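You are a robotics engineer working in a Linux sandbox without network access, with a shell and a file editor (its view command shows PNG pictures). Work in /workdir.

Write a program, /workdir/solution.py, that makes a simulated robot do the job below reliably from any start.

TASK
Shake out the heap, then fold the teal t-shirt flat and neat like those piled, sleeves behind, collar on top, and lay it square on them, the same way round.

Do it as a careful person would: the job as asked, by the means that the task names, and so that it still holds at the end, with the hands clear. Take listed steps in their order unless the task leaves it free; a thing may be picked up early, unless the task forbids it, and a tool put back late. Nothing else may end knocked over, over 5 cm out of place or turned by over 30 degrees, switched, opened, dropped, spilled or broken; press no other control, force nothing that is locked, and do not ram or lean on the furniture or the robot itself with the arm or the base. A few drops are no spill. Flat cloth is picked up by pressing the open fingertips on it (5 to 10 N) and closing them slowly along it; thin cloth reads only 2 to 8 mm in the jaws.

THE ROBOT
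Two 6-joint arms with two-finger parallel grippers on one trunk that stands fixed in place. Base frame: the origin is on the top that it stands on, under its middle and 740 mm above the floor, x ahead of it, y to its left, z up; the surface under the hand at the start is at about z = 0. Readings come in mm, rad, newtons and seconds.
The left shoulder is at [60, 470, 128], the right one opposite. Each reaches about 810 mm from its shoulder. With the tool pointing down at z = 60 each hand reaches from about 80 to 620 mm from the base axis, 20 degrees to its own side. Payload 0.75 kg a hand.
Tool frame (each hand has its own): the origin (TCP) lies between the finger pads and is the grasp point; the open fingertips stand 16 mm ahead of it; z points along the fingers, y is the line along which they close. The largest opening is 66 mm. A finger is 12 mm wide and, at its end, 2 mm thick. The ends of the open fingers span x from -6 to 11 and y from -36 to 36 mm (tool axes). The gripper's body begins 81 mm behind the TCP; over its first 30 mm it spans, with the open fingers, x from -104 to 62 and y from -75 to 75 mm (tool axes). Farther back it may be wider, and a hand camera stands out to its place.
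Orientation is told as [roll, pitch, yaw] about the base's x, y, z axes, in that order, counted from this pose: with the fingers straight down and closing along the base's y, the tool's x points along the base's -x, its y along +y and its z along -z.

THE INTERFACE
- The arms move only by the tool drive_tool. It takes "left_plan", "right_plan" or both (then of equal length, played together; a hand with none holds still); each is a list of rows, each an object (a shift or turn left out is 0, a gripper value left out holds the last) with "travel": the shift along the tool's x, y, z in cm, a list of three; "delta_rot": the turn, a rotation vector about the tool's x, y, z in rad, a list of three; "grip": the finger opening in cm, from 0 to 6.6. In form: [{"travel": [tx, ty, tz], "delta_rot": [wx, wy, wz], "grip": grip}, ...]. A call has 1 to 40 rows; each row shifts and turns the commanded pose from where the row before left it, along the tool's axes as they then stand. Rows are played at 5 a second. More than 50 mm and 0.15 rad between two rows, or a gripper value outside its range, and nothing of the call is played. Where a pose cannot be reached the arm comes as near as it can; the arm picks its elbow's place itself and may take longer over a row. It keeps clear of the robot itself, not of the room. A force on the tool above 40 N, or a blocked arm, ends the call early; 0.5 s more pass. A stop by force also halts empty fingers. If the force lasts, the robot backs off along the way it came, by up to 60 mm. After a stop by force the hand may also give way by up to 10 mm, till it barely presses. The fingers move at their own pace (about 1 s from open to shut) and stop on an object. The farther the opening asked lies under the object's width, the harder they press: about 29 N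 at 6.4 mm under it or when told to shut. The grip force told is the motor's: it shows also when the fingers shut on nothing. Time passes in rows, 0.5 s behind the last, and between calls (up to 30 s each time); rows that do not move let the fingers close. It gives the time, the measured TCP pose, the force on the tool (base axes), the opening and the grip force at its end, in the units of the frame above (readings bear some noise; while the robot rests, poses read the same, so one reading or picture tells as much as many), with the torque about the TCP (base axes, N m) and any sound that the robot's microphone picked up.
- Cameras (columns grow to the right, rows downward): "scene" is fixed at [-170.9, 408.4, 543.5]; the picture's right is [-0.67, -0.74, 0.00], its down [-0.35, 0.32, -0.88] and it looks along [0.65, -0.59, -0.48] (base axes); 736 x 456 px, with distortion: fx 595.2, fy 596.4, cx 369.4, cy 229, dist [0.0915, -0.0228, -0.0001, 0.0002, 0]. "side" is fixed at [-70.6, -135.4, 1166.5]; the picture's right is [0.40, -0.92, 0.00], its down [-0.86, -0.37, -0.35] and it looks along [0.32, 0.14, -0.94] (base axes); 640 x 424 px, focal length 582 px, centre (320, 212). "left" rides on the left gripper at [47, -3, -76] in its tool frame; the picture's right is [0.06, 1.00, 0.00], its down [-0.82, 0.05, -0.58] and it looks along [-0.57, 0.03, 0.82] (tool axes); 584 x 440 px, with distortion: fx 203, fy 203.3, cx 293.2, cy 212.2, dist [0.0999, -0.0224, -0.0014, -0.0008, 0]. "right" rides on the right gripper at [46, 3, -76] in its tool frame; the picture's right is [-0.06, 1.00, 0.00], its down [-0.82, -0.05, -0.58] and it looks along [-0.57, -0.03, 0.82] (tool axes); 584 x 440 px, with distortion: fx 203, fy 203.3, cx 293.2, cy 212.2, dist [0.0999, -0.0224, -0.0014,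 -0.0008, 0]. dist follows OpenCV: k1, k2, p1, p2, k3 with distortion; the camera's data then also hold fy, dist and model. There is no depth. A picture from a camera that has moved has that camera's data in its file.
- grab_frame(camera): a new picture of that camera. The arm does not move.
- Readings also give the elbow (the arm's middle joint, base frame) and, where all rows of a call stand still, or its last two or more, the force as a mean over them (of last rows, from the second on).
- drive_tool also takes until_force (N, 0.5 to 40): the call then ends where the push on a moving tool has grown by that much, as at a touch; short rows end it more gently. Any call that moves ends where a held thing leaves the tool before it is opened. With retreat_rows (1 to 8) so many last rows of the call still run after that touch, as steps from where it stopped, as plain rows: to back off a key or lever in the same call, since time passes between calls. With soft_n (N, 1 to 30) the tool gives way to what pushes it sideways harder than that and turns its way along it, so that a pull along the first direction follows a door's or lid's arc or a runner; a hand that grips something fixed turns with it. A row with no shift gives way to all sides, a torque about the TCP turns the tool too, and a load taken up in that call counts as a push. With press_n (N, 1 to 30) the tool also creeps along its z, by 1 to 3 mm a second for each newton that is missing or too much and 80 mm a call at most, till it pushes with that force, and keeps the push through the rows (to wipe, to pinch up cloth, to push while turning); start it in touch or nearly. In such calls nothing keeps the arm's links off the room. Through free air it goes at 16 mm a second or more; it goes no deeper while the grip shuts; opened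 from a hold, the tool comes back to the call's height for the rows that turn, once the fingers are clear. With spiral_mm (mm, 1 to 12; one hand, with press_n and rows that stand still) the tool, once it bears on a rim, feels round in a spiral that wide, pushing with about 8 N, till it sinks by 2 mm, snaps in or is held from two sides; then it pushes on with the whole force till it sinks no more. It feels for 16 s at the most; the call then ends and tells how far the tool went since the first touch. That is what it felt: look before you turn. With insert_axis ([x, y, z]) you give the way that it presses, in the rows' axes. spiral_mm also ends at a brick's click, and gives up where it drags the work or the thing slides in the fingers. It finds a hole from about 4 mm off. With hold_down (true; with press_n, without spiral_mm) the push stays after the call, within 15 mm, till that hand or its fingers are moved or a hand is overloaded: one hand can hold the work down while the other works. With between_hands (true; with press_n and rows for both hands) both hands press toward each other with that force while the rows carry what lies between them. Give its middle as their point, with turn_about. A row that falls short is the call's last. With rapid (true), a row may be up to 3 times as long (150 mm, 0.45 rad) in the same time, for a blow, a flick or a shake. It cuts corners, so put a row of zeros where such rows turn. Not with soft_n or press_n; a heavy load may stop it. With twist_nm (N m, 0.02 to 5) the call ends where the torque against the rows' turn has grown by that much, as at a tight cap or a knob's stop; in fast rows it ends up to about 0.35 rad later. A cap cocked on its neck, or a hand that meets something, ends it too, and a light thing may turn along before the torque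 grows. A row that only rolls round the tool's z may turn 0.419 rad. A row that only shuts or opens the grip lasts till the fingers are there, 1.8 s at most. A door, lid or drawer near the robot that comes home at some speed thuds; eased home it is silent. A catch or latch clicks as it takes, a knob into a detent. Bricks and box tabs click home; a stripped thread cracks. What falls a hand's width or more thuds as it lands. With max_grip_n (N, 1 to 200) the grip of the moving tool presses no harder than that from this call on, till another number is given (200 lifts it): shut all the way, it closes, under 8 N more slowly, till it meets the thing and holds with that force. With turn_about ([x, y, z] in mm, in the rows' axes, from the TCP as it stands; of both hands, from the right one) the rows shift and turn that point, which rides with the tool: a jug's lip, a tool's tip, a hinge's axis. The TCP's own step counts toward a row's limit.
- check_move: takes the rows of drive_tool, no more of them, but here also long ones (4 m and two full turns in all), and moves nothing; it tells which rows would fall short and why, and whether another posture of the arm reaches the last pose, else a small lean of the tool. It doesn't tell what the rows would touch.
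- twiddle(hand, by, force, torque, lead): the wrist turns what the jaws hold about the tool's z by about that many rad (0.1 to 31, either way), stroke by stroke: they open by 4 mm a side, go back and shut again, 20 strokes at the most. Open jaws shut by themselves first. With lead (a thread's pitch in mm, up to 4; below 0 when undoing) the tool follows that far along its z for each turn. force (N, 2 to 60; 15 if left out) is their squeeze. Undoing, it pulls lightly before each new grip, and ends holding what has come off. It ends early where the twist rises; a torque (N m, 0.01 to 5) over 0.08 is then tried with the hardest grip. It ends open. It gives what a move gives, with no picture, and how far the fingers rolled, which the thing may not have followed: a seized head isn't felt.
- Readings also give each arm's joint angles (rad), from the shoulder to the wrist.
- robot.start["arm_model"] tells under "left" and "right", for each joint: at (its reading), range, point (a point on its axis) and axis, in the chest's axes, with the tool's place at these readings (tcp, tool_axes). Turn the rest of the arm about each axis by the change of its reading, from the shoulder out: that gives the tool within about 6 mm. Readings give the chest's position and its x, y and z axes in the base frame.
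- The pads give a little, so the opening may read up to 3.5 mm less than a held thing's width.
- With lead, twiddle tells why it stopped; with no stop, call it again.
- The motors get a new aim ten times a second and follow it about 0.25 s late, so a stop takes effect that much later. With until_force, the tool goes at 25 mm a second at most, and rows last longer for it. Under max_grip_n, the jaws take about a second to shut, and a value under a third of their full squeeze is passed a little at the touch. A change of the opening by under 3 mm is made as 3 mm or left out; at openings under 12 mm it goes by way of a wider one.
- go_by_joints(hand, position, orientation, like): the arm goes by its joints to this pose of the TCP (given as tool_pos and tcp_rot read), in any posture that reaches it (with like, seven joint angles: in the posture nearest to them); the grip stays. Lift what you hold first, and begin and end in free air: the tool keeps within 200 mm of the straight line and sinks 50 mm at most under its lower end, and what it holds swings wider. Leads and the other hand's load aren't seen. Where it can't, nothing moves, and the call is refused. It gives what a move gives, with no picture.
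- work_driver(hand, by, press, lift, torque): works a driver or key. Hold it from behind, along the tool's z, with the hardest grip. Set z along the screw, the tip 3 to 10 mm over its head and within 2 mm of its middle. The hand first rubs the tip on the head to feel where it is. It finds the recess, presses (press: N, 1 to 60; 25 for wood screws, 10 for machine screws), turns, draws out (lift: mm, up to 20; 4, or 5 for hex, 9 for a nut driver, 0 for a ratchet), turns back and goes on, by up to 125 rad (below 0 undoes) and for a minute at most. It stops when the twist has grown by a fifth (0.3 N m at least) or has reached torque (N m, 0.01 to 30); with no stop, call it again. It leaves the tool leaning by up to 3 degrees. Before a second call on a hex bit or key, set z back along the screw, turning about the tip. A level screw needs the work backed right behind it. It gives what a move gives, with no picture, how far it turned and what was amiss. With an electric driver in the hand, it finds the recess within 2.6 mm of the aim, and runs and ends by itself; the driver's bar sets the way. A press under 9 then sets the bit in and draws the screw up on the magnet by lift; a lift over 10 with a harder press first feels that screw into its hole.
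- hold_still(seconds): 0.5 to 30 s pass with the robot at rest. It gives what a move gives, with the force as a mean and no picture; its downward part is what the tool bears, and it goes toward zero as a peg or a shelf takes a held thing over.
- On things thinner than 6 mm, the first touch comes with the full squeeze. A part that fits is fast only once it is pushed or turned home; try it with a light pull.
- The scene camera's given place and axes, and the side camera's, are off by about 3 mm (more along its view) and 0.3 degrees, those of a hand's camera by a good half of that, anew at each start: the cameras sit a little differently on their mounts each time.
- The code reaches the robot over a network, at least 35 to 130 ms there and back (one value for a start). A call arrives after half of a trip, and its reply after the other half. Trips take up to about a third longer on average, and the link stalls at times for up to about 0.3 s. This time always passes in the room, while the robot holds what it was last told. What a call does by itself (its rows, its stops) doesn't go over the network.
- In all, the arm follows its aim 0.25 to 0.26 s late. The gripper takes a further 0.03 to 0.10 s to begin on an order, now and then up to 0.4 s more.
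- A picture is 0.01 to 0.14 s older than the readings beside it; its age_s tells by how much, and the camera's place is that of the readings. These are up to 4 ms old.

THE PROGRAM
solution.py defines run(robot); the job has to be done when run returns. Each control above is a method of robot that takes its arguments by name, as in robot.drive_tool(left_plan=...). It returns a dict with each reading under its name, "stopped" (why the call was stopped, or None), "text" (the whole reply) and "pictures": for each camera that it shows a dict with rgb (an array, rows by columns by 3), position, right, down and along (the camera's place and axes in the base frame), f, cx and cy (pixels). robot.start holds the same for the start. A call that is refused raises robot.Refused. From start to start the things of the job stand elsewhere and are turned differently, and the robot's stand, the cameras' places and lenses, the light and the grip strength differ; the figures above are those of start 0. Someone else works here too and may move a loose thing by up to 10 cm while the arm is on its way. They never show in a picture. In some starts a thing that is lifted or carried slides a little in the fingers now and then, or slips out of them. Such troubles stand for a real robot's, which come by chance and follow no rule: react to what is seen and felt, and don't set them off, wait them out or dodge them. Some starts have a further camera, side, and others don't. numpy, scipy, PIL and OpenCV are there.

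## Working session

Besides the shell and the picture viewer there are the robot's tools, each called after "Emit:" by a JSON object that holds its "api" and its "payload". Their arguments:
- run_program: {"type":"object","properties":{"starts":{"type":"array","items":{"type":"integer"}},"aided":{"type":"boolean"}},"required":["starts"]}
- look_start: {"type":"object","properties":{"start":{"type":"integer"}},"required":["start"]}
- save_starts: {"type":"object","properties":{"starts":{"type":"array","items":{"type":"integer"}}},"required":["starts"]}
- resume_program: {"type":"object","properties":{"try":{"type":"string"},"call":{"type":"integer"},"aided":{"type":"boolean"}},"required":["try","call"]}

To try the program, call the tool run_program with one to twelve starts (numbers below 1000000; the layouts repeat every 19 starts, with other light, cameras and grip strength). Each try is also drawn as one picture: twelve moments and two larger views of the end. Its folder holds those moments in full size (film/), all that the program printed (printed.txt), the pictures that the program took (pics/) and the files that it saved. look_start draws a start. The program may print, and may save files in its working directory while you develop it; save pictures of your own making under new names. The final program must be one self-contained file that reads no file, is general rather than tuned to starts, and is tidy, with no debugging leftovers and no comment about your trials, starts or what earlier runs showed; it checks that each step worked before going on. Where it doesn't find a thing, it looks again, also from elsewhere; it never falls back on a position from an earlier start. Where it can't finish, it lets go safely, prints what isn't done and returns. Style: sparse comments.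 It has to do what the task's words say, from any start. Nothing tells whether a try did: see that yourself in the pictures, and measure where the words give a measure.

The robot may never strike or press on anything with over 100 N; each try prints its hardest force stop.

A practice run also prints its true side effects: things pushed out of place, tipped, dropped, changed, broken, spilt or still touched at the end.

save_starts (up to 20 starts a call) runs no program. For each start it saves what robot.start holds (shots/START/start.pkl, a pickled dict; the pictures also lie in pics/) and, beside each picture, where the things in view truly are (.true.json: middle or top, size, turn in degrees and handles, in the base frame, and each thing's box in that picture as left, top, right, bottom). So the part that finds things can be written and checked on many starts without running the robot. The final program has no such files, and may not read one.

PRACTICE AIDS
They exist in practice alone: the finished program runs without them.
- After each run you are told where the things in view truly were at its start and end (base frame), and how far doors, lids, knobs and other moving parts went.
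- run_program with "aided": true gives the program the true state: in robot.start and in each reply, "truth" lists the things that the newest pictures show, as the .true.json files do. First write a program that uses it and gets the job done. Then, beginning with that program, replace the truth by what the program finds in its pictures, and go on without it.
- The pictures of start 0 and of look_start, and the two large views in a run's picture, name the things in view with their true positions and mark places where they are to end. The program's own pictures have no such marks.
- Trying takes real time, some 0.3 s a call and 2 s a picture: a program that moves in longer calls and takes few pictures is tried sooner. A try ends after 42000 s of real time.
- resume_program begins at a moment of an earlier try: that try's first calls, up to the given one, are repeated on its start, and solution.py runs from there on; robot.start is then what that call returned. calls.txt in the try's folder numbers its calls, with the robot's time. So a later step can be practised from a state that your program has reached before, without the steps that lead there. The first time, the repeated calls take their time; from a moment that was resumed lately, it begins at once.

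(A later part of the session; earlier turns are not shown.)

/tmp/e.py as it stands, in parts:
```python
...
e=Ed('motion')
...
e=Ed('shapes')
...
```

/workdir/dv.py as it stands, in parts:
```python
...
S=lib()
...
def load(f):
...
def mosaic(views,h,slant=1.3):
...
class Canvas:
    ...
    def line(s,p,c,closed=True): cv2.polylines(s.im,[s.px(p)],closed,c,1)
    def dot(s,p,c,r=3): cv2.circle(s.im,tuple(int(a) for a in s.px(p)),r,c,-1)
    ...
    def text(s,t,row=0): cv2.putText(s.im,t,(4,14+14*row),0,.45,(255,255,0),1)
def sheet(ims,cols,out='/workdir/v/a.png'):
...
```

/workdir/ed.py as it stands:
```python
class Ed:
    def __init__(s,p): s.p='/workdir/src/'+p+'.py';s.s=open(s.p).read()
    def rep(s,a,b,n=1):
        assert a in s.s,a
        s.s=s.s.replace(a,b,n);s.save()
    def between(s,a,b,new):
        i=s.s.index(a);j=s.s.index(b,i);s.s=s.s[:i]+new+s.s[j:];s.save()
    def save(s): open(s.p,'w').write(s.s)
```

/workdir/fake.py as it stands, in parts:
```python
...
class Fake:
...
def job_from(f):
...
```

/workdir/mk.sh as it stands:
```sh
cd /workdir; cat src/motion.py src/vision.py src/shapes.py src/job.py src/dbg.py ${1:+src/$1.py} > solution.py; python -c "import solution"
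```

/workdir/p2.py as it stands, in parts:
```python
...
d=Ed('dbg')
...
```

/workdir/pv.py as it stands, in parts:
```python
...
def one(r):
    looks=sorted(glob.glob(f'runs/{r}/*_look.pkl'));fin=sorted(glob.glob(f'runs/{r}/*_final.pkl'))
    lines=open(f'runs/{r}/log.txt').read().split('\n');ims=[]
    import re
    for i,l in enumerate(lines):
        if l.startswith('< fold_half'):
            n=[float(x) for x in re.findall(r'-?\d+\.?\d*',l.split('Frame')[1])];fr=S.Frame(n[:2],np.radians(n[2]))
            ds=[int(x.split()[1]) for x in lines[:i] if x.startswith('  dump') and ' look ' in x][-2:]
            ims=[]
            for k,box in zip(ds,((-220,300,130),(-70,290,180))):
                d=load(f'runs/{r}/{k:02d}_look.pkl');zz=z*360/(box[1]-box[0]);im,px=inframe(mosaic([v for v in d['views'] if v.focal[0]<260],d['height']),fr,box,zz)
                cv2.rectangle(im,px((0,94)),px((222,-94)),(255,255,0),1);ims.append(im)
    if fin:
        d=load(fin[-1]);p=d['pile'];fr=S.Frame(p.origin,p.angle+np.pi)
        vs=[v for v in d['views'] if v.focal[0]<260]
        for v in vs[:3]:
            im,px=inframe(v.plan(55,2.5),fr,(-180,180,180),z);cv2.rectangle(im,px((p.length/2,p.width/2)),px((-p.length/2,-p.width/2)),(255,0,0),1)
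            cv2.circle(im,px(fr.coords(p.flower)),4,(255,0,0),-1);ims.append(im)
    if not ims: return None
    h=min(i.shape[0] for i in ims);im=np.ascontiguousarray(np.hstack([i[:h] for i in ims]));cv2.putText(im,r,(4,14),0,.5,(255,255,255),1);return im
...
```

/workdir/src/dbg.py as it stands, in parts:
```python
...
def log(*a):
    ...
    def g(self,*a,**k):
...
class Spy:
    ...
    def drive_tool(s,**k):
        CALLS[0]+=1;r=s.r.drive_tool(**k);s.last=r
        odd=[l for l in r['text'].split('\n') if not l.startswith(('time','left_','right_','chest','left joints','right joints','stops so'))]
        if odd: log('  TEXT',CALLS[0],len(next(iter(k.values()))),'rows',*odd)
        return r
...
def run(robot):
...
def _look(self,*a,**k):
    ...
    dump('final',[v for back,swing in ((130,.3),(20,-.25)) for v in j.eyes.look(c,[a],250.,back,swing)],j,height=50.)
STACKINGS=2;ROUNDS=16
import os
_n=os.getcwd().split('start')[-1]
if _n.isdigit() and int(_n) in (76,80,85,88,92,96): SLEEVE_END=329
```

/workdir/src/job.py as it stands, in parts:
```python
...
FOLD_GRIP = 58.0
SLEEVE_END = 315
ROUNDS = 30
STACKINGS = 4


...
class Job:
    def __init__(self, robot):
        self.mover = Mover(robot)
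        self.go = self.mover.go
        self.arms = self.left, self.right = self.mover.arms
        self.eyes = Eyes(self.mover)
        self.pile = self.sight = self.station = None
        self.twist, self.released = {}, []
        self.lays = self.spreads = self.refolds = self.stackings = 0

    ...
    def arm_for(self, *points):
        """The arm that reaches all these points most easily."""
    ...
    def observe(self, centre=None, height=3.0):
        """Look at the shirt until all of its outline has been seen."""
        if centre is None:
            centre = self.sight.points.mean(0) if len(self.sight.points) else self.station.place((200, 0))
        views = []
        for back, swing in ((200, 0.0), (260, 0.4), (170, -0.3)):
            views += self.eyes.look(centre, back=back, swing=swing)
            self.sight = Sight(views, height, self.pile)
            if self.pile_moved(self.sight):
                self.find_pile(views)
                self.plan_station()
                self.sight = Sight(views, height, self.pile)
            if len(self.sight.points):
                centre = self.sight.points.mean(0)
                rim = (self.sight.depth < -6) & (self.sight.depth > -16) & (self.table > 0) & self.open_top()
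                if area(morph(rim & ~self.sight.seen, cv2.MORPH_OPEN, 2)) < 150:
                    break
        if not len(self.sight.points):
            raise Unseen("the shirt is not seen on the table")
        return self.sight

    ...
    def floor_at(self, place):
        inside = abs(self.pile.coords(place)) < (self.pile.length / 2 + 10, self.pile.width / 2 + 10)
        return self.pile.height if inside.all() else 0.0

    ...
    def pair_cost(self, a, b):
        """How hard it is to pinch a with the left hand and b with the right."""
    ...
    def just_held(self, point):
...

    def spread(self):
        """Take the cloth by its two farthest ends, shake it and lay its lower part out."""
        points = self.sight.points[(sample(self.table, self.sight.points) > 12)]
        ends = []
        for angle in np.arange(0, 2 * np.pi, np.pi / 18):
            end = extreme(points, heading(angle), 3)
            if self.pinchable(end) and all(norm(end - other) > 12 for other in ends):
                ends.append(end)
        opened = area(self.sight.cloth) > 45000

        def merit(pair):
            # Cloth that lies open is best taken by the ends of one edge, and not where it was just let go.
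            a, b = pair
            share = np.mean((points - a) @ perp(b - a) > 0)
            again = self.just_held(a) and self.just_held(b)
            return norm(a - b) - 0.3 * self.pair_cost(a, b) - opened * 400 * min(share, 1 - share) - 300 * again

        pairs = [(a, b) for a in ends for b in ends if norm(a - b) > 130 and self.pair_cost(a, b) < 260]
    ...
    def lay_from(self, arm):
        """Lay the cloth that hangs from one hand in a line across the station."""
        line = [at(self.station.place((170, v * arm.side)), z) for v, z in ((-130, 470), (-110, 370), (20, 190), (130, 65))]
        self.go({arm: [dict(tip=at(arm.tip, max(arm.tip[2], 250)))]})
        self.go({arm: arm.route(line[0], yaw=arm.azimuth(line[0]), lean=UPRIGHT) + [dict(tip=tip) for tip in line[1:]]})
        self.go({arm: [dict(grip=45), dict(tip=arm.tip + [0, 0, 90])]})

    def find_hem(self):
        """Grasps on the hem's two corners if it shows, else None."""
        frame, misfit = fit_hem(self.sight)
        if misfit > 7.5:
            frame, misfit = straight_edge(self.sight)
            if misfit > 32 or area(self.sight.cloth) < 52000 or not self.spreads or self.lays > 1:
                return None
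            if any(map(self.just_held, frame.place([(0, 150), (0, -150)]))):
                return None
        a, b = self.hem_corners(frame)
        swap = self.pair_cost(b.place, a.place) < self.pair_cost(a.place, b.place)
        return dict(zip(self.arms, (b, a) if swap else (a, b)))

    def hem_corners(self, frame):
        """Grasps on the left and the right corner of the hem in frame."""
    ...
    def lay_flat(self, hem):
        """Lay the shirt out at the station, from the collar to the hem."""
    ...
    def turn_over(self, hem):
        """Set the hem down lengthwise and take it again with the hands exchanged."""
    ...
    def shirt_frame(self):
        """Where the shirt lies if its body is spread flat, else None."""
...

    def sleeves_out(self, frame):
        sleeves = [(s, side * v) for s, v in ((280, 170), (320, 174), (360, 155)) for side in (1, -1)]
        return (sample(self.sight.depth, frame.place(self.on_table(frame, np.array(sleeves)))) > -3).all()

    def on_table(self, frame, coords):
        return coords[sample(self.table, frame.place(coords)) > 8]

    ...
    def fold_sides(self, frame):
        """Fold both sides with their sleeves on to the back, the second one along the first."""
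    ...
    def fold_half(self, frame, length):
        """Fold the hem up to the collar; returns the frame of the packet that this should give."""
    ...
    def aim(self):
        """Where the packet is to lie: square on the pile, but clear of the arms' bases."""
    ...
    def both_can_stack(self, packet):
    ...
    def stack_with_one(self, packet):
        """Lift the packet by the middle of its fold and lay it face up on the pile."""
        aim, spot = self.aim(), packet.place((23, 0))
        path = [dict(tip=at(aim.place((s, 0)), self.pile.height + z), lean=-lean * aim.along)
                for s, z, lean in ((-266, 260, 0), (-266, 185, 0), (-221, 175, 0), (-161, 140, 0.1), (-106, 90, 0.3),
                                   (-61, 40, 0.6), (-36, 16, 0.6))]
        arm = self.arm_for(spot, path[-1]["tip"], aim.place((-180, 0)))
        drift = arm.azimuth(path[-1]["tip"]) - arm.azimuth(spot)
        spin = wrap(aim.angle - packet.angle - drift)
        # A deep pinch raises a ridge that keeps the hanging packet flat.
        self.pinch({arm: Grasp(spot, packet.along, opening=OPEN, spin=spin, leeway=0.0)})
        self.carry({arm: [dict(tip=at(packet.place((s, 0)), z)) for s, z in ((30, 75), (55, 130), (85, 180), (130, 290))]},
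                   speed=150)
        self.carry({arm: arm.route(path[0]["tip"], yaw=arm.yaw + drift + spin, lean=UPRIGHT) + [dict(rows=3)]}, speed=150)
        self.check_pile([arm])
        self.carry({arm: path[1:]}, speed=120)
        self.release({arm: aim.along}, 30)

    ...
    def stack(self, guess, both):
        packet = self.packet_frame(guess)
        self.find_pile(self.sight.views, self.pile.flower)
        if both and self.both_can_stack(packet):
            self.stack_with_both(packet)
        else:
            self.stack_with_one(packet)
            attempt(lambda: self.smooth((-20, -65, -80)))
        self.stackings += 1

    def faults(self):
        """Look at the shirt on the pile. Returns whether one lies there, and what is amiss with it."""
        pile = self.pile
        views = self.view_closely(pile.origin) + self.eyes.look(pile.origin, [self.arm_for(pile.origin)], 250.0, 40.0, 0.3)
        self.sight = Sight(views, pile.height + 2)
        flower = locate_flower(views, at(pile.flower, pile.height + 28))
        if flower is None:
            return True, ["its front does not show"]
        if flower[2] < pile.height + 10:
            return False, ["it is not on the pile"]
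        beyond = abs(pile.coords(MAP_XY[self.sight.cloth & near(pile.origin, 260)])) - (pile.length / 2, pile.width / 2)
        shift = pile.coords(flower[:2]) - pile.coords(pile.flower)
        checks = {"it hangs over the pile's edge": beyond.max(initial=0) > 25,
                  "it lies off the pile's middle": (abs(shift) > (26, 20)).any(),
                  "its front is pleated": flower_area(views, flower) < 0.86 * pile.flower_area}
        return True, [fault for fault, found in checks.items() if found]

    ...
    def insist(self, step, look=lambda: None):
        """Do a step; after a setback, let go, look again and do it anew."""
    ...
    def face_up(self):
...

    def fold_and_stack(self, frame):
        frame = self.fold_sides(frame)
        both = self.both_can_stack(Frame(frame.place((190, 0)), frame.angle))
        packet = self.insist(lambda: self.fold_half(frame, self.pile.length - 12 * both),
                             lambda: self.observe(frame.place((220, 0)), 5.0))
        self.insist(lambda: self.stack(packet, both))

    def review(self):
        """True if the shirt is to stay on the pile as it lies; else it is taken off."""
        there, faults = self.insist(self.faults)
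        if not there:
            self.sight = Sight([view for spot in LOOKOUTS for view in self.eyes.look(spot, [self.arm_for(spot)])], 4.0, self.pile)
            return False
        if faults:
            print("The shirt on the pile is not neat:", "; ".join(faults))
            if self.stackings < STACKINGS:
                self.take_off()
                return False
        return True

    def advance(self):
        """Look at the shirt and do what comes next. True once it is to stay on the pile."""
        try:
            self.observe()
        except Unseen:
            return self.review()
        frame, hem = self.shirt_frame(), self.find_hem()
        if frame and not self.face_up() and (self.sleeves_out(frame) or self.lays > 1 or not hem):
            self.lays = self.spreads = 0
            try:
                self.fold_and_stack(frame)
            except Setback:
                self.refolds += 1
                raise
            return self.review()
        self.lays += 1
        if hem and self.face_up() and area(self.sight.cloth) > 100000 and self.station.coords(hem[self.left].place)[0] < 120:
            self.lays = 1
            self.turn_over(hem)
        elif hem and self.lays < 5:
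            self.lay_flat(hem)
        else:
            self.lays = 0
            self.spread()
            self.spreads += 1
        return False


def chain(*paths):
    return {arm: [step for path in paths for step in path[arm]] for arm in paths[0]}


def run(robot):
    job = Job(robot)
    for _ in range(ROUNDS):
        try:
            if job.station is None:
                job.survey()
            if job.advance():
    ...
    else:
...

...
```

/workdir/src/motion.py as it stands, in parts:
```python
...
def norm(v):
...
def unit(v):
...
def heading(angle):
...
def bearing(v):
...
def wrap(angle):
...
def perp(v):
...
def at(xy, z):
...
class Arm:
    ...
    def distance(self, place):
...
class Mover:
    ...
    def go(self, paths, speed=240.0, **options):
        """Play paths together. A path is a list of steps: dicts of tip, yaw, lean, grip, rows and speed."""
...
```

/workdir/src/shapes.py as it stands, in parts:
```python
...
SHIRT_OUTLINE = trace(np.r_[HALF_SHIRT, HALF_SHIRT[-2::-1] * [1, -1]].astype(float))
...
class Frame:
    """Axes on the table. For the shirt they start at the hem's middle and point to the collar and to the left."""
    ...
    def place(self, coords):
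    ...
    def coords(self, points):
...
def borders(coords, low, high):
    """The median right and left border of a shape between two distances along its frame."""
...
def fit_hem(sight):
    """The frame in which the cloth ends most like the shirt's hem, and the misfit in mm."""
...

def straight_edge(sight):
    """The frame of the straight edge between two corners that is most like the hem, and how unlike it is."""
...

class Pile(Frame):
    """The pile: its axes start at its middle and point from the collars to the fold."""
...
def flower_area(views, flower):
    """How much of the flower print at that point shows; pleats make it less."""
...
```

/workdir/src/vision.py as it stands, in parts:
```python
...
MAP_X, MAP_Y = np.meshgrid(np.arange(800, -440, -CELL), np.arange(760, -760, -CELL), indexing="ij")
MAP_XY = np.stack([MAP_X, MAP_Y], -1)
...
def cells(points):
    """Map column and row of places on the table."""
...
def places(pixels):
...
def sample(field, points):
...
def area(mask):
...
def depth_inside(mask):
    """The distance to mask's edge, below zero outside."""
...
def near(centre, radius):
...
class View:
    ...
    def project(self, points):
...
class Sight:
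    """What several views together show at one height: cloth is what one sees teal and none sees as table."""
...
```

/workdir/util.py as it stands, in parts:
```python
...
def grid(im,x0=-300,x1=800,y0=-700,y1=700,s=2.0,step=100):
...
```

View /workdir/v/a.png

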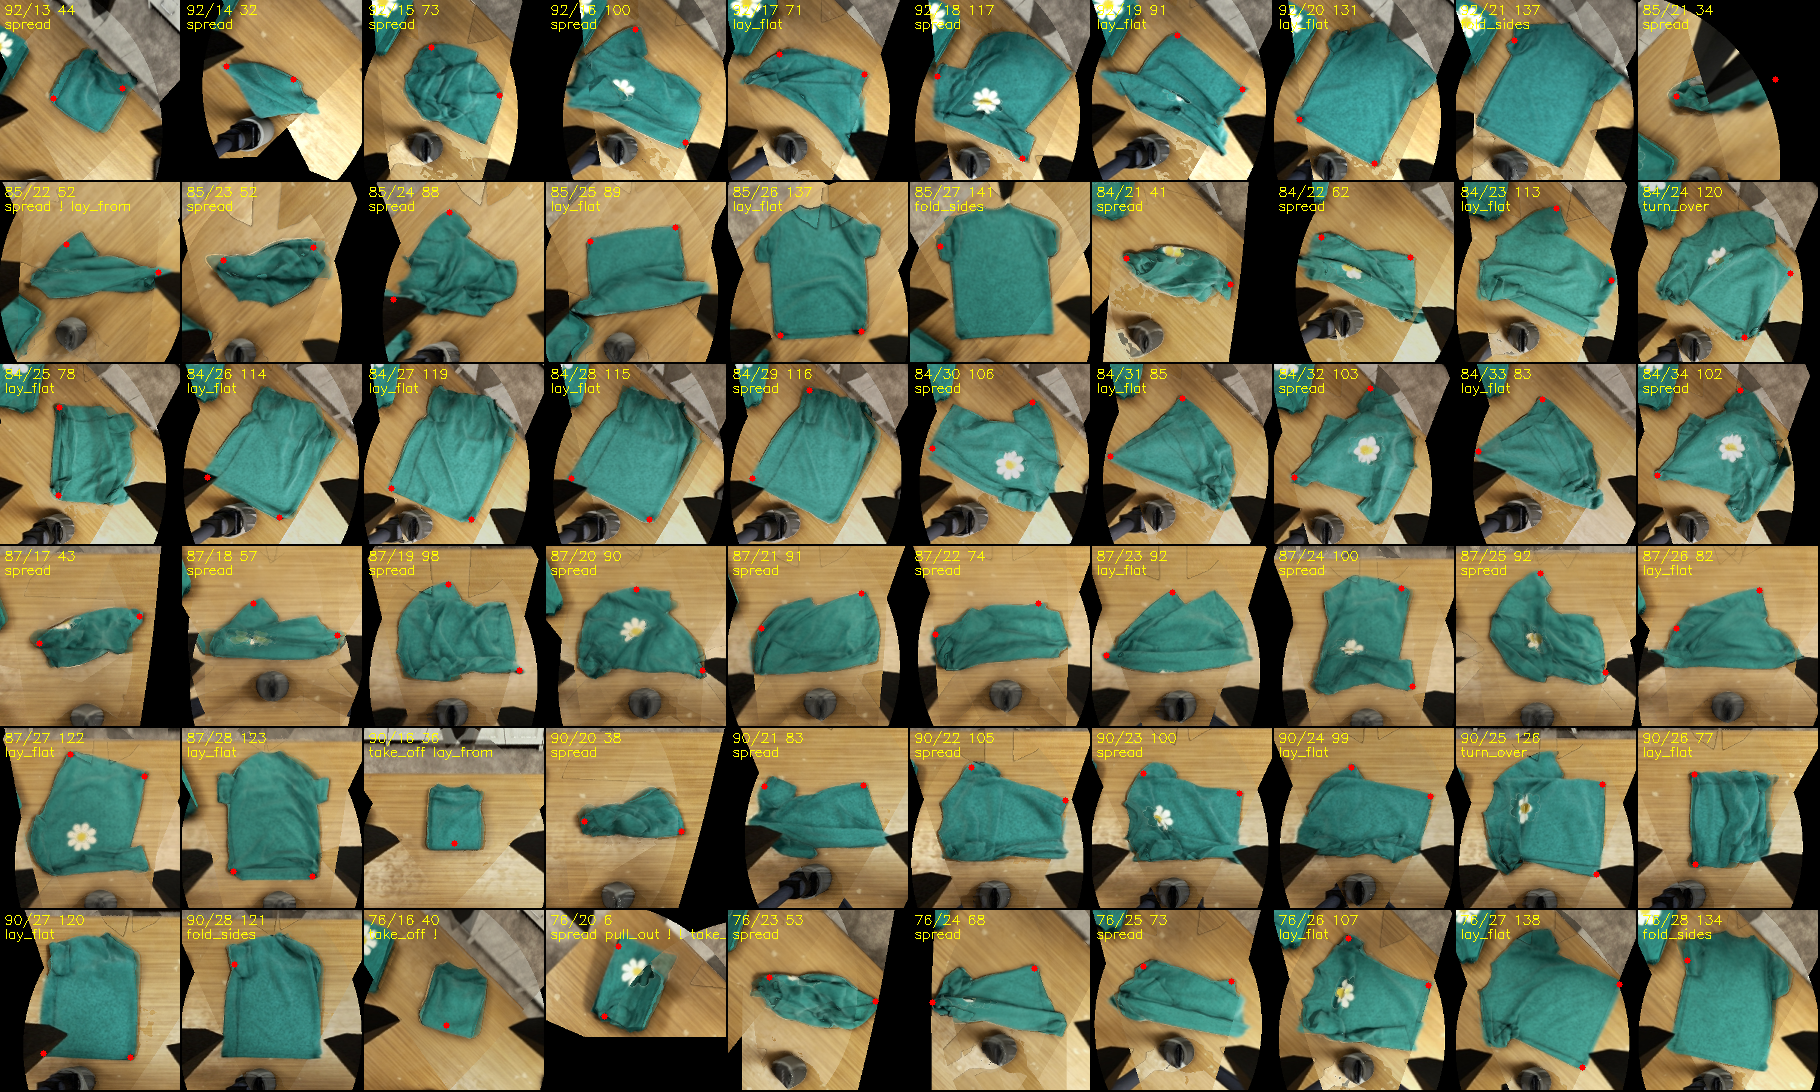

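```bash
cd /workdir && cp -r src old/src_038 && cat > tm.py <<'E'
"""partial template match after spreads. tm.py zoom cols run..."""
from dv import *
import re
from multiprocessing import Pool
z=float(sys.argv[1]);cols=int(sys.argv[2])
def nums(t): return [float(x) for x in re.findall(r'-?\d+\.?\d*',t)]
def fit_shirt(sight,held,table):
    rim=S.places(max(cv2.findContours(sight.cloth.astype(np.uint8),cv2.RETR_EXTERNAL,cv2.CHAIN_APPROX_NONE)[0],key=len)[::4,0])
    a,b=held
    rim=rim[(abs((rim-a)@S.perp(S.unit(b-a)))>70)]
    if len(rim)<30: return None,99,rim
    mask=np.zeros(S.MAP_X.shape,np.uint8);cv2.fillPoly(mask,[np.round(S.cells(S.SHIRT_OUTLINE)).astype(np.int32)],1)
    field=S.depth_inside(mask>0);found=[]
    inner=sight.points[::40];inner=inner[abs((inner-a)@S.perp(S.unit(b-a)))>70]
    for angle in np.arange(0,2*np.pi,np.pi/12):
        c=S.Frame((0,0),angle).coords(rim)
        shifts=S.grid((-130,130),(-130,130),(14,14))+(217,0)-S.Frame((0,0),angle).coords(sight.points.mean(0))
        cost=np.minimum(abs(S.sample(field,c+shifts[:,None])),30).mean(1)
        o=S.Frame((0,0),angle).place(-shifts[cost.argmin()])
        x=S.least_squares(lambda x:S.sample(field,S.Frame(x[:2],x[2]).coords(rim)),[*o,angle],loss='cauchy',f_scale=8,x_scale=(1,1,.005),max_nfev=15).x
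        f=S.Frame(x[:2],x[2]);d=S.sample(field,f.coords(rim))
        found.append((f,np.minimum(abs(d),30).mean()+40*(S.sample(field,f.coords(inner))<-10).mean()))
    return *min(found,key=lambda f:f[1]),rim
def one(a):
    f,acts,held=a;d=load(f);h=d['height'];s=S.Sight(d['views'],h,d['pile'])
    m=s.points.mean(0) if len(s.points) else np.array([250,0]);fit=300
    c=Canvas(mosaic([v for v in d['views'] if v.focal[0]<260],h),(m[0]-fit,m[0]+fit,m[1]-fit,m[1]+fit),z)
    for p in held: c.dot(p,(0,0,255))
    fr,mis,rim=fit_shirt(s,held,None)
    if fr: c.line(fr.place(S.SHIRT_OUTLINE),(255,255,255))
    c.text(f[14:-9]+' %.0f m%.1f'%(S.area(s.cloth)/1000,mis));c.text(' '.join(acts)+' h%.0f e%.0f'%(S.fit_hem(s)[1],min(S.straight_edge(s)[1],99)),1);return c.im
jobs=[]
for r in [f[5:] for a in sys.argv[3:] for f in sorted(glob.glob('runs/'+a))]:
    last=None;prev=None;go=None
    for l in open(f'runs/{r}/log.txt'):
        if l.startswith('  go') and '| l' in l and '| r' in l and prev=='spread' and ' o 4' in l: go=[np.array(nums(x)[:2]) for x in l.split('|')[1:]]
        if l.startswith('  dump') and ' look ' in l:
            last=[f'runs/{r}/{int(l.split()[1]):02d}_look.pkl',[],go]
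            if prev=='spread' and go: jobs.append(last)
            prev=go=None
        m=re.match(r'> (spread|lay_flat|turn_over|pull_out|fold_sides|take_off|lay_from)',l)
        if m and last: last[1].append(m[1]);prev=m[1]
sheet(Pool(2).map(one,jobs),cols)
E
time python tm.py 0.62 10 '038_start*'
```

```text
real	0m29.716s
user	0m56.206s
sys	0m2.077s
```

View /workdir/v/a.png

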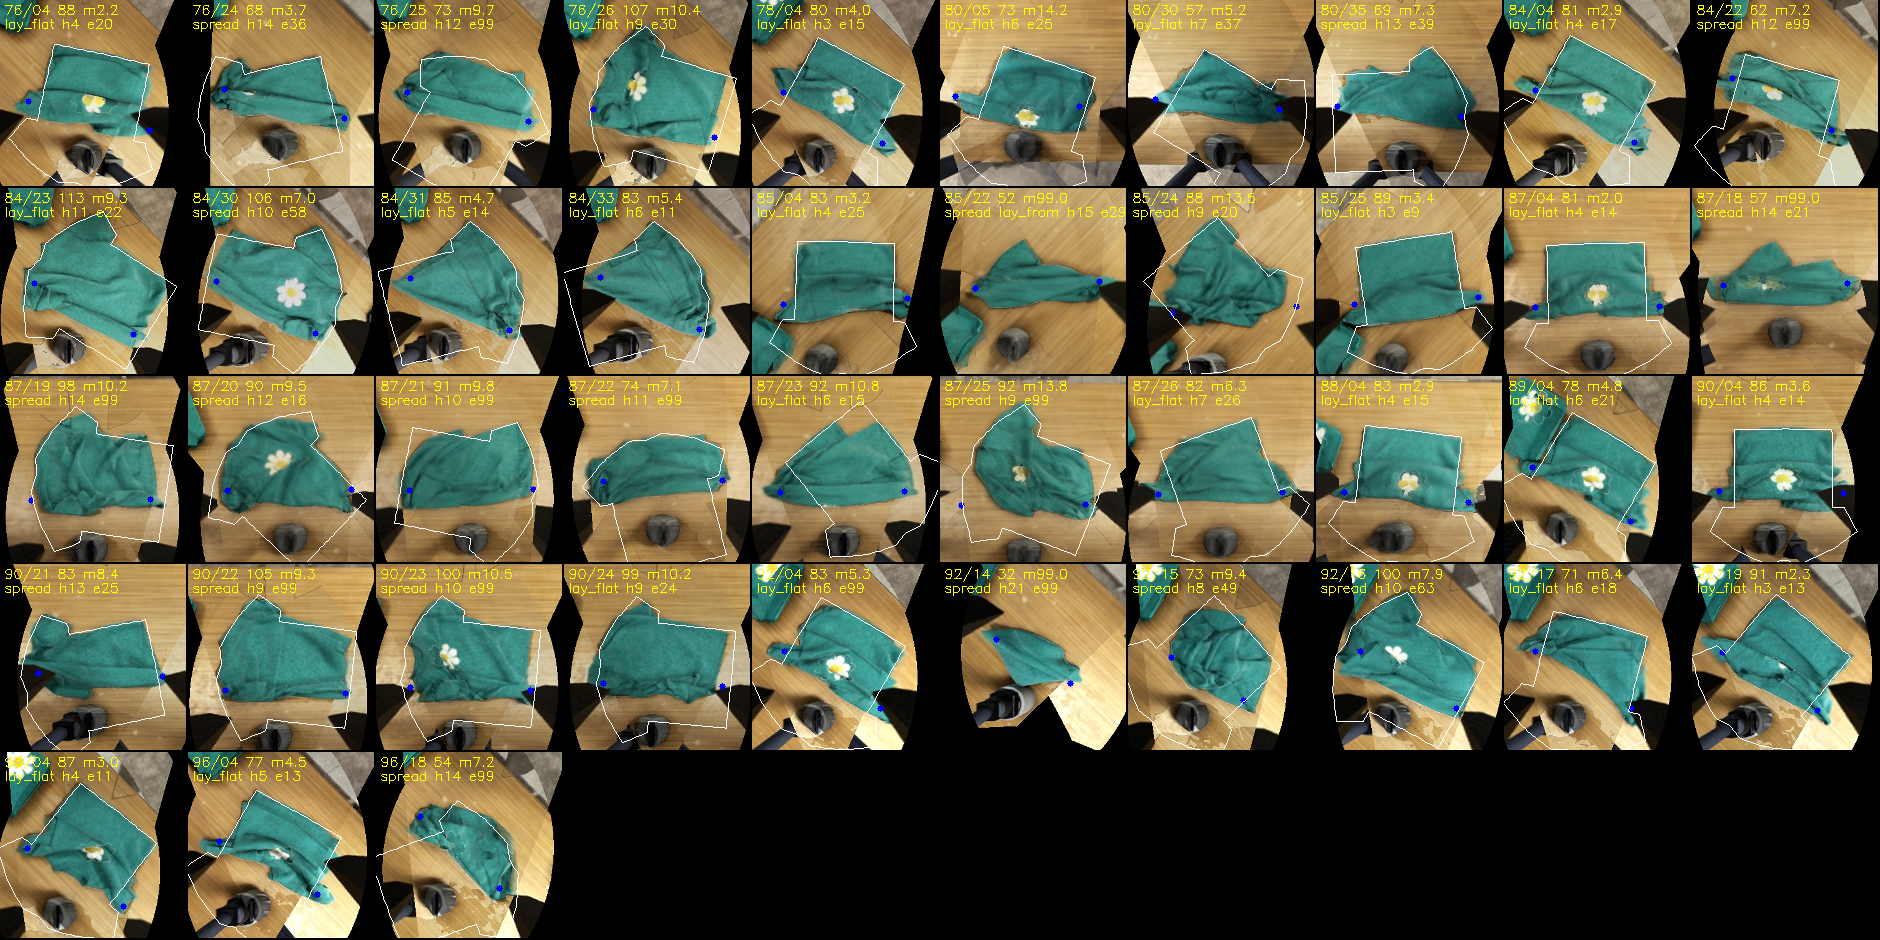

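```bash
cd /workdir && cat > pk2.py <<'E'
from dv import *
import re
from multiprocessing import Pool
def nums(t): return [float(x) for x in re.findall(r'-?\d+\.?\d*',t)]
z=1.0
def one(a):
    f,fr=a;d=load(f);vs=d['views'];p=d['pile']
    mid=S.Sight(vs,12.,p).cloth;m=S.Sight(vs,6.,p).cloth&S.Sight(vs,22.,p).cloth
    c=fr.coords(S.MAP_XY[mid]);fold=S.borders(c[:,::-1],-50,50)[0]
    low,high=(fr.place((fold+s,S.borders(c,fold+s-25,fold+s+25).mean())) for s in (40,150));a=fr.angle+S.wrap(S.bearing(high-low)-fr.angle)/2;fr=S.Frame(low-40*S.heading(a),a)
    t=[f[5:8]+' '+f[14:-9]+' pile %.0f %.0f'%(p.length,p.width)]
    for k in (mid,m):
        c=fr.coords(S.MAP_XY[k]);sz=np.ptp(c,axis=0);t.append('%+.0f %+.0f medW %+.0f fill %.2f'%(*(sz-(p.length,p.width)),np.ptp(S.borders(c,20,180))-p.width,S.area(k)/sz.prod()))
    sv=np.stack(np.meshgrid(np.arange(290,-30,-1/z),np.arange(130,-130,-1/z),indexing='ij'),-1)
    v=min([v for v in vs if v.focal[0]<260],key=lambda v:S.norm(v.position[:2]-fr.place((100,0))))
    im=cv2.remap(v.rgb,v.project(np.pad(fr.place(sv),((0,0),(0,0),(0,1)),constant_values=14.)).astype(np.float32),None,cv2.INTER_CUBIC)
    for mm,col in ((mid,(0,0,255)),(m,(255,255,0))):
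        k=(S.sample(mm.astype(np.float32),fr.place(sv))>.5).astype(np.uint8);cv2.drawContours(im,cv2.findContours(k,cv2.RETR_EXTERNAL,cv2.CHAIN_APPROX_NONE)[0],-1,col,1)
    for i,x in enumerate(t): cv2.putText(im,x,(3,12+13*i),0,.42,(255,255,255),1)
    return im
jobs=[]
for r in [f for a in sys.argv[1:] for f in sorted(glob.glob('runs/'+a))]:
    fr=None
    for l in open(r+'/log.txt'):
        if l.startswith('< fold_half'): n=nums(l.split('Frame')[1]);fr=S.Frame(n[:2],np.radians(n[2]))
        if fr and l.startswith('  dump') and ' look ' in l: jobs.append((f'{r}/{int(l.split()[1]):02d}_look.pkl',fr));fr=None
def two(i): return one(jobs[i])
sheet(Pool(2).map(two,range(len(jobs))),7)
E
python pk2.py '038_start*' '036_start*'
```

```text
(no output)
```

View /workdir/v/a.png

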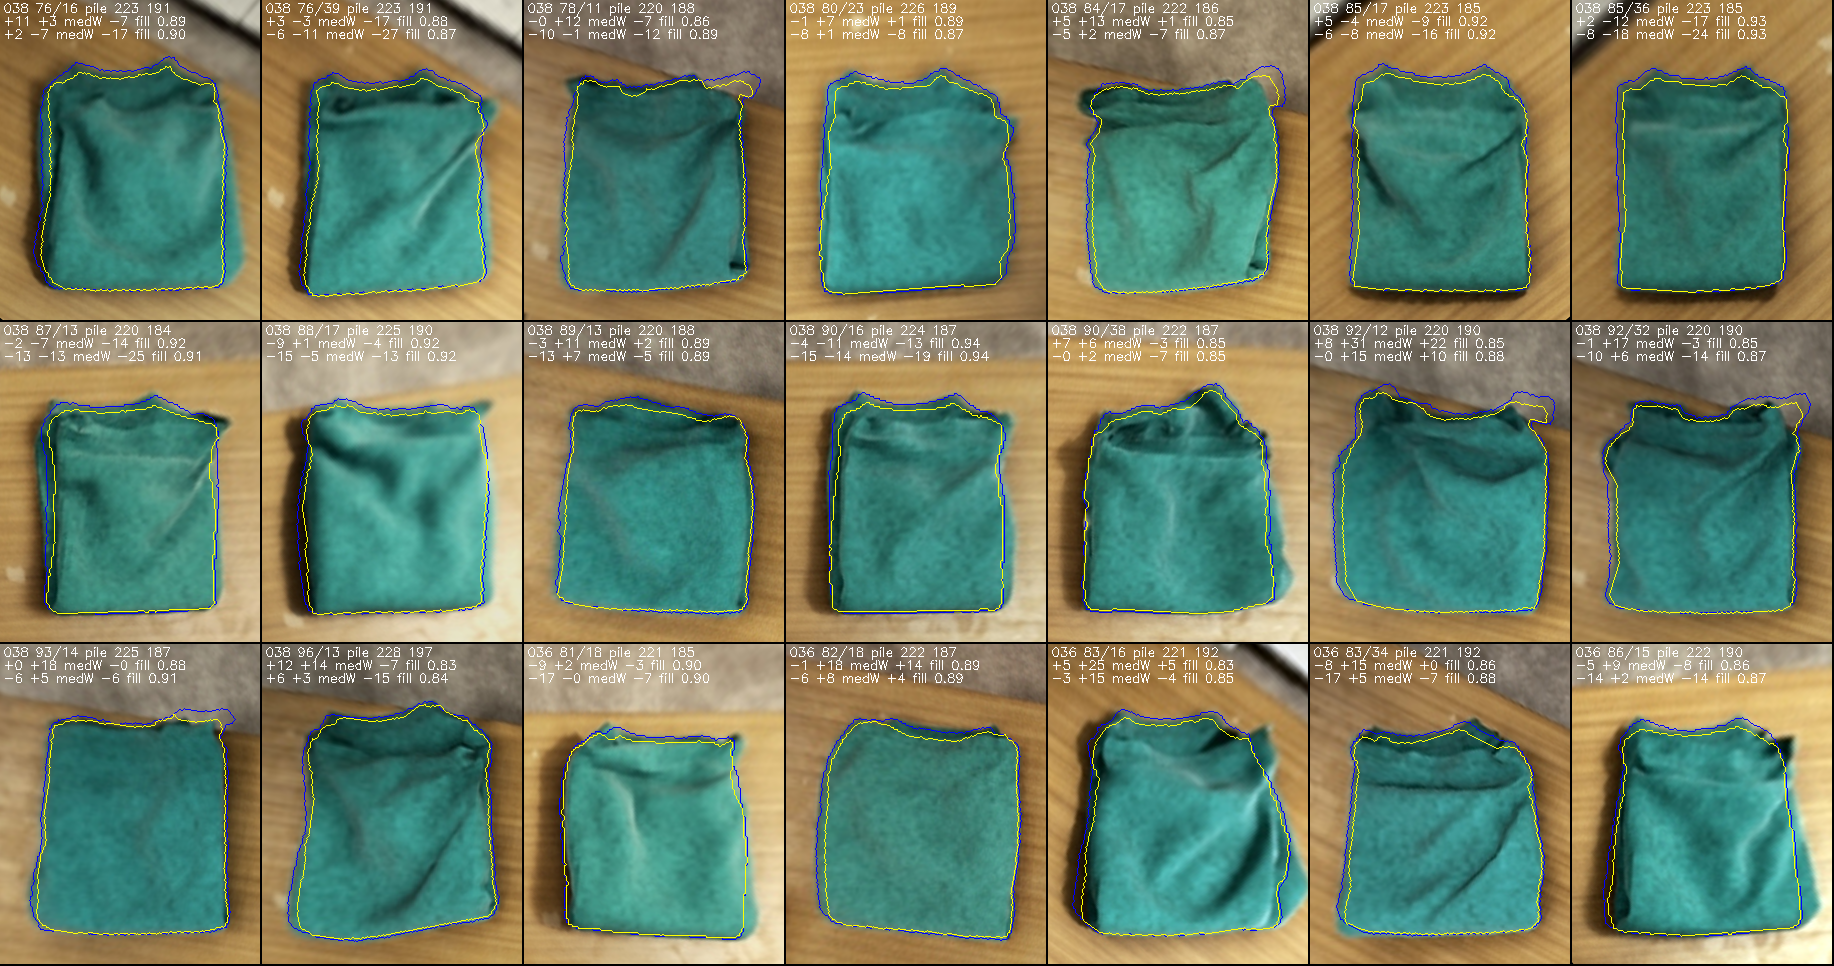

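```bash
cd /workdir && cat > p4.py <<'E'
from ed import Ed
s=Ed('shapes')
s.between('def straight_edge','class Pile','''def fit_shirt(sight, held):
    """How the shirt lies, told from its flat part away from the two places where it was held; None if unclear."""
    contours = cv2.findContours(sight.cloth.astype(np.uint8), cv2.RETR_EXTERNAL, cv2.CHAIN_APPROX_NONE)[0]
    rim, inner = (points[abs((points - held[0]) @ perp(unit(held[1] - held[0]))) > 70]
                  for points in (places(max(contours, key=len)[::4, 0]), sight.points[::40]))
    if len(rim) < 30 or not len(inner):
        return None
    shape = depth_inside(cv2.fillPoly(np.zeros(MAP_X.shape, np.uint8), [cells(SHIRT_OUTLINE).astype(np.int32)], 1) > 0)
    found = []
    for angle in np.arange(0, 2 * np.pi, np.pi / 12):
        guesses = [Frame(origin, angle) for origin in sight.points.mean(0) - 217 * heading(angle)
                   + grid((-130, 130), (-130, 130), (14, 14))]
        misfits = np.minimum(abs(sample(shape, np.array([guess.coords(rim) for guess in guesses]))), 30).mean(1)
        fit = least_squares(lambda x: sample(shape, Frame(x[:2], x[2]).coords(rim)), [*guesses[misfits.argmin()].origin, angle],
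                            loss="cauchy", f_scale=8, x_scale=(1, 1, 0.005), max_nfev=15)
        frame = Frame(fit.x[:2], wrap(fit.x[2]))
        found.append((frame, np.minimum(abs(fit.fun), 30).mean() + 40 * (sample(shape, frame.coords(inner)) < -10).mean()))
    frame, misfit = min(found, key=lambda option: option[1])
    return frame if misfit < 15 else None


''')
j=Ed('job')
j.rep('''SLEEVE_END = 315
ROUNDS = 30
STACKINGS = 4
''','''ROUNDS = 40
LAST_RESTART = 25
''')
j.rep('SLEEVE_END','315')
j.rep('self.lays = self.spreads = self.refolds = self.stackings = 0','self.rounds = self.lays = self.spreads = self.unrollings = self.refolds = 0')
j.rep('''        if not len(self.sight.points):
            raise Unseen''','''        if area(self.sight.cloth) < 15000:
            raise Unseen''')
j.rep('return self.pile.height if inside.all() else 0.0','return self.pile.height + 8 if inside.all() else 0.0')
j.rep('''    def spread(self):
        """Take the cloth by its two farthest ends, shake it and lay its lower part out."""''','''    def spread(self, lie):
        """Take the cloth by its sleeves if its lie is known, else by two far ends; shake it and lay its lower part out."""''')
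j.rep('''            again = self.just_held(a) and self.just_held(b)
            return norm(a - b) - 0.3 * self.pair_cost(a, b) - opened * 400 * min(share, 1 - share) - 300 * again
''','''            worth = norm(a - b) - opened * 400 * min(share, 1 - share)
            if lie:
                sleeves = lie.place([(370, 215), (370, -215)])
                worth = -min(np.linalg.norm(sleeves[::way] - pair, axis=1).sum() for way in (1, -1))
            return worth - 0.3 * self.pair_cost(a, b) - 300 * (self.just_held(a) and self.just_held(b))
''')
j.between('    def find_hem','        a, b = self.hem_corners(frame)','''    def find_hem(self, lie):
        """Grasps on the hem's two corners if they show, else None."""
        frame, misfit = fit_hem(self.sight)
        if misfit > 7.5:
            frame = lie
        if frame is None:
            return None
        corners = frame.place([(0, 150), (0, -150)])
        # Where the cloth was held at random it may show a corner that is not at a seam.
        if sum(map(self.just_held, corners)) not in (0, 2 * (self.lays > 0)) or sample(self.sight.depth, corners).min() < -40:
            return None
''')
j.rep('''        self.go({arm: [dict(grip=45), dict(tip=arm.tip + [0, 0, 90])]})

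    def find_hem''','''        self.go({arm: [dict(grip=45), dict(tip=arm.tip + [0, 0, 90])]})
        self.released = []

    def find_hem''')
j.between('    def sleeves_out','    def on_table','''    def covers(self, frame, *coords):
        """Whether there is cloth at these places on both sides of the shirt's middle line."""
        both = np.r_[coords, np.multiply(coords, (1, -1))]
        return (sample(self.sight.depth, frame.place(self.on_table(frame, both))) > -3).all()

''')
j.rep('''        aim, spot = self.aim(), packet.place((23, 0))
        path = [dict(tip=at(aim.place((s, 0)), self.pile.height + z), lean=-lean * aim.along)
                for s, z, lean in ((-266, 260, 0), (-266, 185, 0), (-221, 175, 0), (-161, 140, 0.1), (-106, 90, 0.3),
                                   (-61, 40, 0.6), (-36, 16, 0.6))]
        arm = self.arm_for(spot, path[-1]["tip"], aim.place((-180, 0)))
''','''        aim, spot = self.aim(), packet.place((23, 0))
        arm = self.arm_for(spot, aim.place((-36, 0)), aim.place((-180, 0)))
        # Far out the hand cannot lean back, and draws the fold along as it lets go.
        short = np.clip(0.2 * (arm.distance(aim.place((64, 0))) - 570), 0, 22)
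        path = [dict(tip=at(aim.place((s - short, 0)), self.pile.height + z), lean=-lean * aim.along)
                for s, z, lean in ((-263, 260, 0), (-263, 185, 0), (-218, 175, 0), (-158, 140, 0.1), (-103, 90, 0.3),
                                   (-58, 40, 0.6), (-33, 16, 0.6))]
''')
j.rep('''        self.stackings += 1
''','')
j.between('        beyond = abs(pile.coords','        return True, [fault for','''        coords = pile.coords(MAP_XY[self.sight.cloth & Sight(views, pile.height + 24).cloth & near(pile.origin, 260)])
        extremes = np.r_[coords[:, 1].min(), coords[:, 1].max(), coords[:, 0].max()]
        sides = np.r_[borders(coords, -80, 80), borders(coords[:, ::-1], -66, 66)[1]]
        shift = pile.coords(flower[:2]) - pile.coords(pile.flower)
        checks = {"it hangs over the pile's edge": (abs(coords) - (pile.length / 2, pile.width / 2)).max() > 22,
                  "something sticks out": abs(extremes - sides).max() > 13,
                  "it lies off the pile's middle": (abs(shift + (11, 0)) > (27, 20)).any(),
                  "its front is pleated": flower_area(views, flower) < 0.85 * pile.flower_area}
''')
j.rep('self.pile.length - 12 * both','self.pile.length - (12 if both else 6)')
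j.rep('if self.stackings < STACKINGS:','if self.rounds < LAST_RESTART:')
j.between('        frame, hem = self.shirt_frame(), self.find_hem()','def chain','''        frame = self.shirt_frame()
        lie = frame or (fit_shirt(self.sight, self.released) if self.released else None)
        hem = self.find_hem(lie)
        if frame and not self.face_up():
            # Without cloth beside both armpits, a sleeve is tucked away or the body is rolled off its seams.
            unrolled = self.covers(frame, (274, 170)) or self.unrollings > 2
            if unrolled and (self.covers(frame, (320, 174), (360, 155)) or self.lays > 1 or not hem):
                return self.fold_and_review(frame)
            if self.lays > 1 or not hem:
                self.unrollings, hem = self.unrollings + 1, None
        self.lays += 1
        if hem and self.face_up() and area(self.sight.cloth) > 100000 and self.station.coords(hem[self.left].place)[0] < 120:
            self.lays = 1
            self.turn_over(hem)
        elif hem and self.lays < 4:
            self.lay_flat(hem)
        else:
            self.lays, self.spreads = 0, self.spreads + 1
            self.spread(lie if self.spreads % 5 else None)
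        return False


''')
j.between('    def fold_and_stack','    def review','''    def fold_and_review(self, frame):
        """Fold the spread shirt and stack it. True if it is to stay on the pile."""
        self.lays, self.spreads, self.released = 0, 0, []
        try:
            frame = self.fold_sides(frame)
            both = self.both_can_stack(Frame(frame.place((190, 0)), frame.angle))
            packet = self.insist(lambda: self.fold_half(frame, self.pile.length - (12 if both else 6)),
                                 lambda: self.observe(frame.place((220, 0)), 5.0))
            self.insist(lambda: self.stack(packet, both))
        except Setback:
            self.refolds += 1
            raise
        return self.review()

''')
j.rep('    for _ in range(ROUNDS):\n','    for job.rounds in range(ROUNDS):\n')
d=Ed('dbg')
d.rep("len(next(iter(k.values()))),'rows',","len(k.get('left_plan') or k.get('right_plan')),'rows',")
d.rep(' sleeves_out',' covers')
d.between('STACKINGS=2','\0' if 0 else 'if _n.isdigit()','')
d.s=d.s[:d.s.index('if _n.isdigit()')]+'ROUNDS=18;LAST_RESTART=8\n';d.save()
E
python p4.py && ./mk.sh && sed -n '/def faults/,/def take_off/p;/def advance/,$p' src/job.py && sed -n '/^def flipping\|def flipping/,/def both_can/p' src/job.py; cat fake.py
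```

```text
    def faults(self):
        """Look at the shirt on the pile. Returns whether one lies there, and what is amiss with it."""
        pile = self.pile
        views = self.view_closely(pile.origin) + self.eyes.look(pile.origin, [self.arm_for(pile.origin)], 250.0, 40.0, 0.3)
        self.sight = Sight(views, pile.height + 2)
        flower = locate_flower(views, at(pile.flower, pile.height + 28))
        if flower is None:
            return True, ["its front does not show"]
        if flower[2] < pile.height + 10:
            return False, ["it is not on the pile"]
        coords = pile.coords(MAP_XY[self.sight.cloth & Sight(views, pile.height + 24).cloth & near(pile.origin, 260)])
        extremes = np.r_[coords[:, 1].min(), coords[:, 1].max(), coords[:, 0].max()]
        sides = np.r_[borders(coords, -80, 80), borders(coords[:, ::-1], -66, 66)[1]]
        shift = pile.coords(flower[:2]) - pile.coords(pile.flower)
        checks = {"it hangs over the pile's edge": (abs(coords) - (pile.length / 2, pile.width / 2)).max() > 22,
                  "something sticks out": abs(extremes - sides).max() > 13,
                  "it lies off the pile's middle": (abs(shift + (11, 0)) > (27, 20)).any(),
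                  "its front is pleated": flower_area(views, flower) < 0.85 * pile.flower_area}
        return True, [fault for fault, found in checks.items() if found]

    def take_off(self):
    def advance(self):
        """Look at the shirt and do what comes next. True once it is to stay on the pile."""
        try:
            self.observe()
        except Unseen:
            return self.review()
        frame = self.shirt_frame()
        lie = frame or (fit_shirt(self.sight, self.released) if self.released else None)
        hem = self.find_hem(lie)
        if frame and not self.face_up():
            # Without cloth beside both armpits, a sleeve is tucked away or the body is rolled off its seams.
            unrolled = self.covers(frame, (274, 170)) or self.unrollings > 2
            if unrolled and (self.covers(frame, (320, 174), (360, 155)) or self.lays > 1 or not hem):
                return self.fold_and_review(frame)
            if self.lays > 1 or not hem:
                self.unrollings, hem = self.unrollings + 1, None
        self.lays += 1
        if hem and self.face_up() and area(self.sight.cloth) > 100000 and self.station.coords(hem[self.left].place)[0] < 120:
            self.lays = 1
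            self.turn_over(hem)
        elif hem and self.lays < 4:
            self.lay_flat(hem)
        else:
            self.lays, self.spreads = 0, self.spreads + 1
            self.spread(lie if self.spreads % 5 else None)
        return False


def chain(*paths):
    return {arm: [step for path in paths for step in path[arm]] for arm in paths[0]}


def run(robot):
    job = Job(robot)
    for job.rounds in range(ROUNDS):
        try:
            if job.station is None:
                job.survey()
            if job.advance():
                break
        except (Setback, ValueError, IndexError) as setback:
            print(setback)
            attempt(job.recover)
    else:
        print("Not done: the shirt does not lie neatly folded on the pile.")
    attempt(lambda: job.rest(job.arms))


def attempt(step):
    try:
        step()
    except Setback as setback:
        print(setback)
    def flipping(self, packet):
        """Paths on which both hands take the packet by its fold to hang before the pile, and then lay it on."""
        aim, top = self.aim(), self.pile.height
        aim = Frame(aim.origin, packet.angle + wrap(aim.angle - packet.angle))
        lift = self.abreast(packet, FOLD_GRIP, [(15, 75), (35, 140), (60, 200), (80, 260), (80, top + 255)])
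        swing = self.swing_to(Frame(packet.place((80, 0)), packet.angle), FOLD_GRIP,
                              Frame(aim.place((-239, 0)), aim.angle), FOLD_GRIP, (top + 255, top + 255))
        lower = chain(self.abreast(aim, FOLD_GRIP, [(-239, top + 203), (-209, top + 190), (-152, top + 154)]),
                      self.abreast(aim, FOLD_GRIP, [(-94, top + 99)], 0.5, -0.15),
                      self.abreast(aim, FOLD_GRIP, [(-47, top + 44), (-21, top + 18)], 0.5, -0.3))
        return chain(lift, swing), lower

    def both_can_stack(self, packet):
"""dry run of single steps on dumped states with an ideal robot"""
from dv import *
import traceback
class Fake:
    def __init__(s,start): s.start=start;s.job=None
    def drive_tool(s,**k):
        r=dict(s.start,stopped=None,text='')
        for a in s.job.arms:
            tip,ax=a.command
            r[a.name+'_tool_pos']=tip-S.TIP*ax[:,2];r[a.name+'_tcp_rot']=S.Rot.from_matrix(ax@S.FINGERS_DOWN).as_euler('xyz')
            r[a.name+'_opening']=a.grip or 3.;r[a.name+'_wrist_force']=[0,0,12]
        return r
def job_from(f):
    r=Fake(pickle.load(open('/workdir/shots/0/start.pkl','rb')));j=r.job=S.Job(r)
    d=load(f);st=pickle.load(open(os.path.dirname(f)+'/state.pkl','rb'))
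    j.pile=d['pile'];j.table=S.depth_inside(st['table']);j.station=d['station'];j.sight=S.Sight(d['views'],d['height'],j.pile)
    j.eyes.glance=lambda arms:d['views']
    return j
if __name__=='__main__':
    np.set_printoptions(precision=1,suppress=True)
    for f in [f for a in sys.argv[1:] for f in sorted(glob.glob('runs/'+a+'*.pkl'))]:
        j=job_from(f);j.plan_station();pg=j.plan_grasps;costs=[]
        def spy(g): r=pg(g);costs.append(round(r[1]) if r[0] else -1);return r
        j.plan_grasps=spy
        try:
            j.observe();hem=j.find_hem();fr=j.shirt_frame()
            what='flat' if fr else 'hem' if hem else 'spread'
            j.lay_flat(hem) if hem else j.spread()
            print(f[9:-4],what,'ok',costs)
        except S.Setback as e: print(f[9:-4],what,e,costs,[x.name for x in traceback.extract_tb(e.__traceback__)][1:4])
```

```bash
cd /workdir && python - <<'E'
from ed import Ed
j=Ed('job')
j.rep('self.lays, self.spreads, self.released = 0, 0, []','self.lays, self.spreads, self.unrollings, self.released = 0, 0, 0, []')
j.rep('    for job.rounds in range(ROUNDS):\n','    while job.rounds < ROUNDS:\n        job.rounds += 1\n')
E
./mk.sh; cat > adv.py <<'E'
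"""dry run of advance on dumped states. adv.py zoom cols run..."""
from fake import *
import re
from multiprocessing import Pool
Fake.Refused=KeyError
z=float(sys.argv[1]);cols=int(sys.argv[2])
def nums(t): return [float(x) for x in re.findall(r'-?\d+\.?\d*',t)]
class Stop(Exception): pass
def one(a):
    f,acts,held,lays=a;j=job_from(f);s=j.sight;j.observe=lambda *a:s
    j.released=held if held is not None else list(j.station.place([(25,146),(25,-146)]));j.lays=lays
    m=s.points.mean(0) if len(s.points) else np.array([250,0]);fit=300
    c=Canvas(mosaic([v for v in s.views if v.focal[0]<260],3.),(m[0]-fit,m[0]+fit,m[1]-fit,m[1]+fit),z)
    for p in j.released: c.dot(p,(0,0,255))
    def pinch(g):
        for x in g.values(): c.dot(x.place,(255,0,0))
        raise Stop
    j.pinch=pinch
    try: j.advance();what='none'
    except (Stop,S.Setback) as e: what=[x.name for x in traceback.extract_tb(e.__traceback__)][2]+' '+str(e)
    c.text(f[14:-9]+' was '+' '.join(acts[:1]));c.text(what,1);return c.im
jobs=[]
for r in [f[5:] for a in sys.argv[3:] for f in sorted(glob.glob('runs/'+a))]:
    last=None;prev=None;go=None;lays=0
    for l in open(f'runs/{r}/log.txt'):
        if l.startswith('  go') and '| l' in l and '| r' in l and prev=='spread' and ' o 4' in l: go=[np.array(nums(x)[:2]) for x in l.split('|')[1:]]
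        if l.startswith('  dump') and ' look ' in l:
            last=[f'runs/{r}/{int(l.split()[1]):02d}_look.pkl',[],go,lays]
            if prev=='spread' and go or prev=='lay_flat': jobs.append(last)
            prev=go=None
        m=re.match(r'> (spread|lay_flat|turn_over|pull_out|fold_sides|take_off|lay_from)',l)
        if m and last: last[1].append(m[1]);prev=m[1];lays=lays+1 if prev=='lay_flat' else 0
sheet(Pool(2).map(one,jobs),cols)
E
time python adv.py 0.56 11 '038_start*'
```

```text
real	0m52.361s
user	1m41.322s
sys	0m1.890s
```

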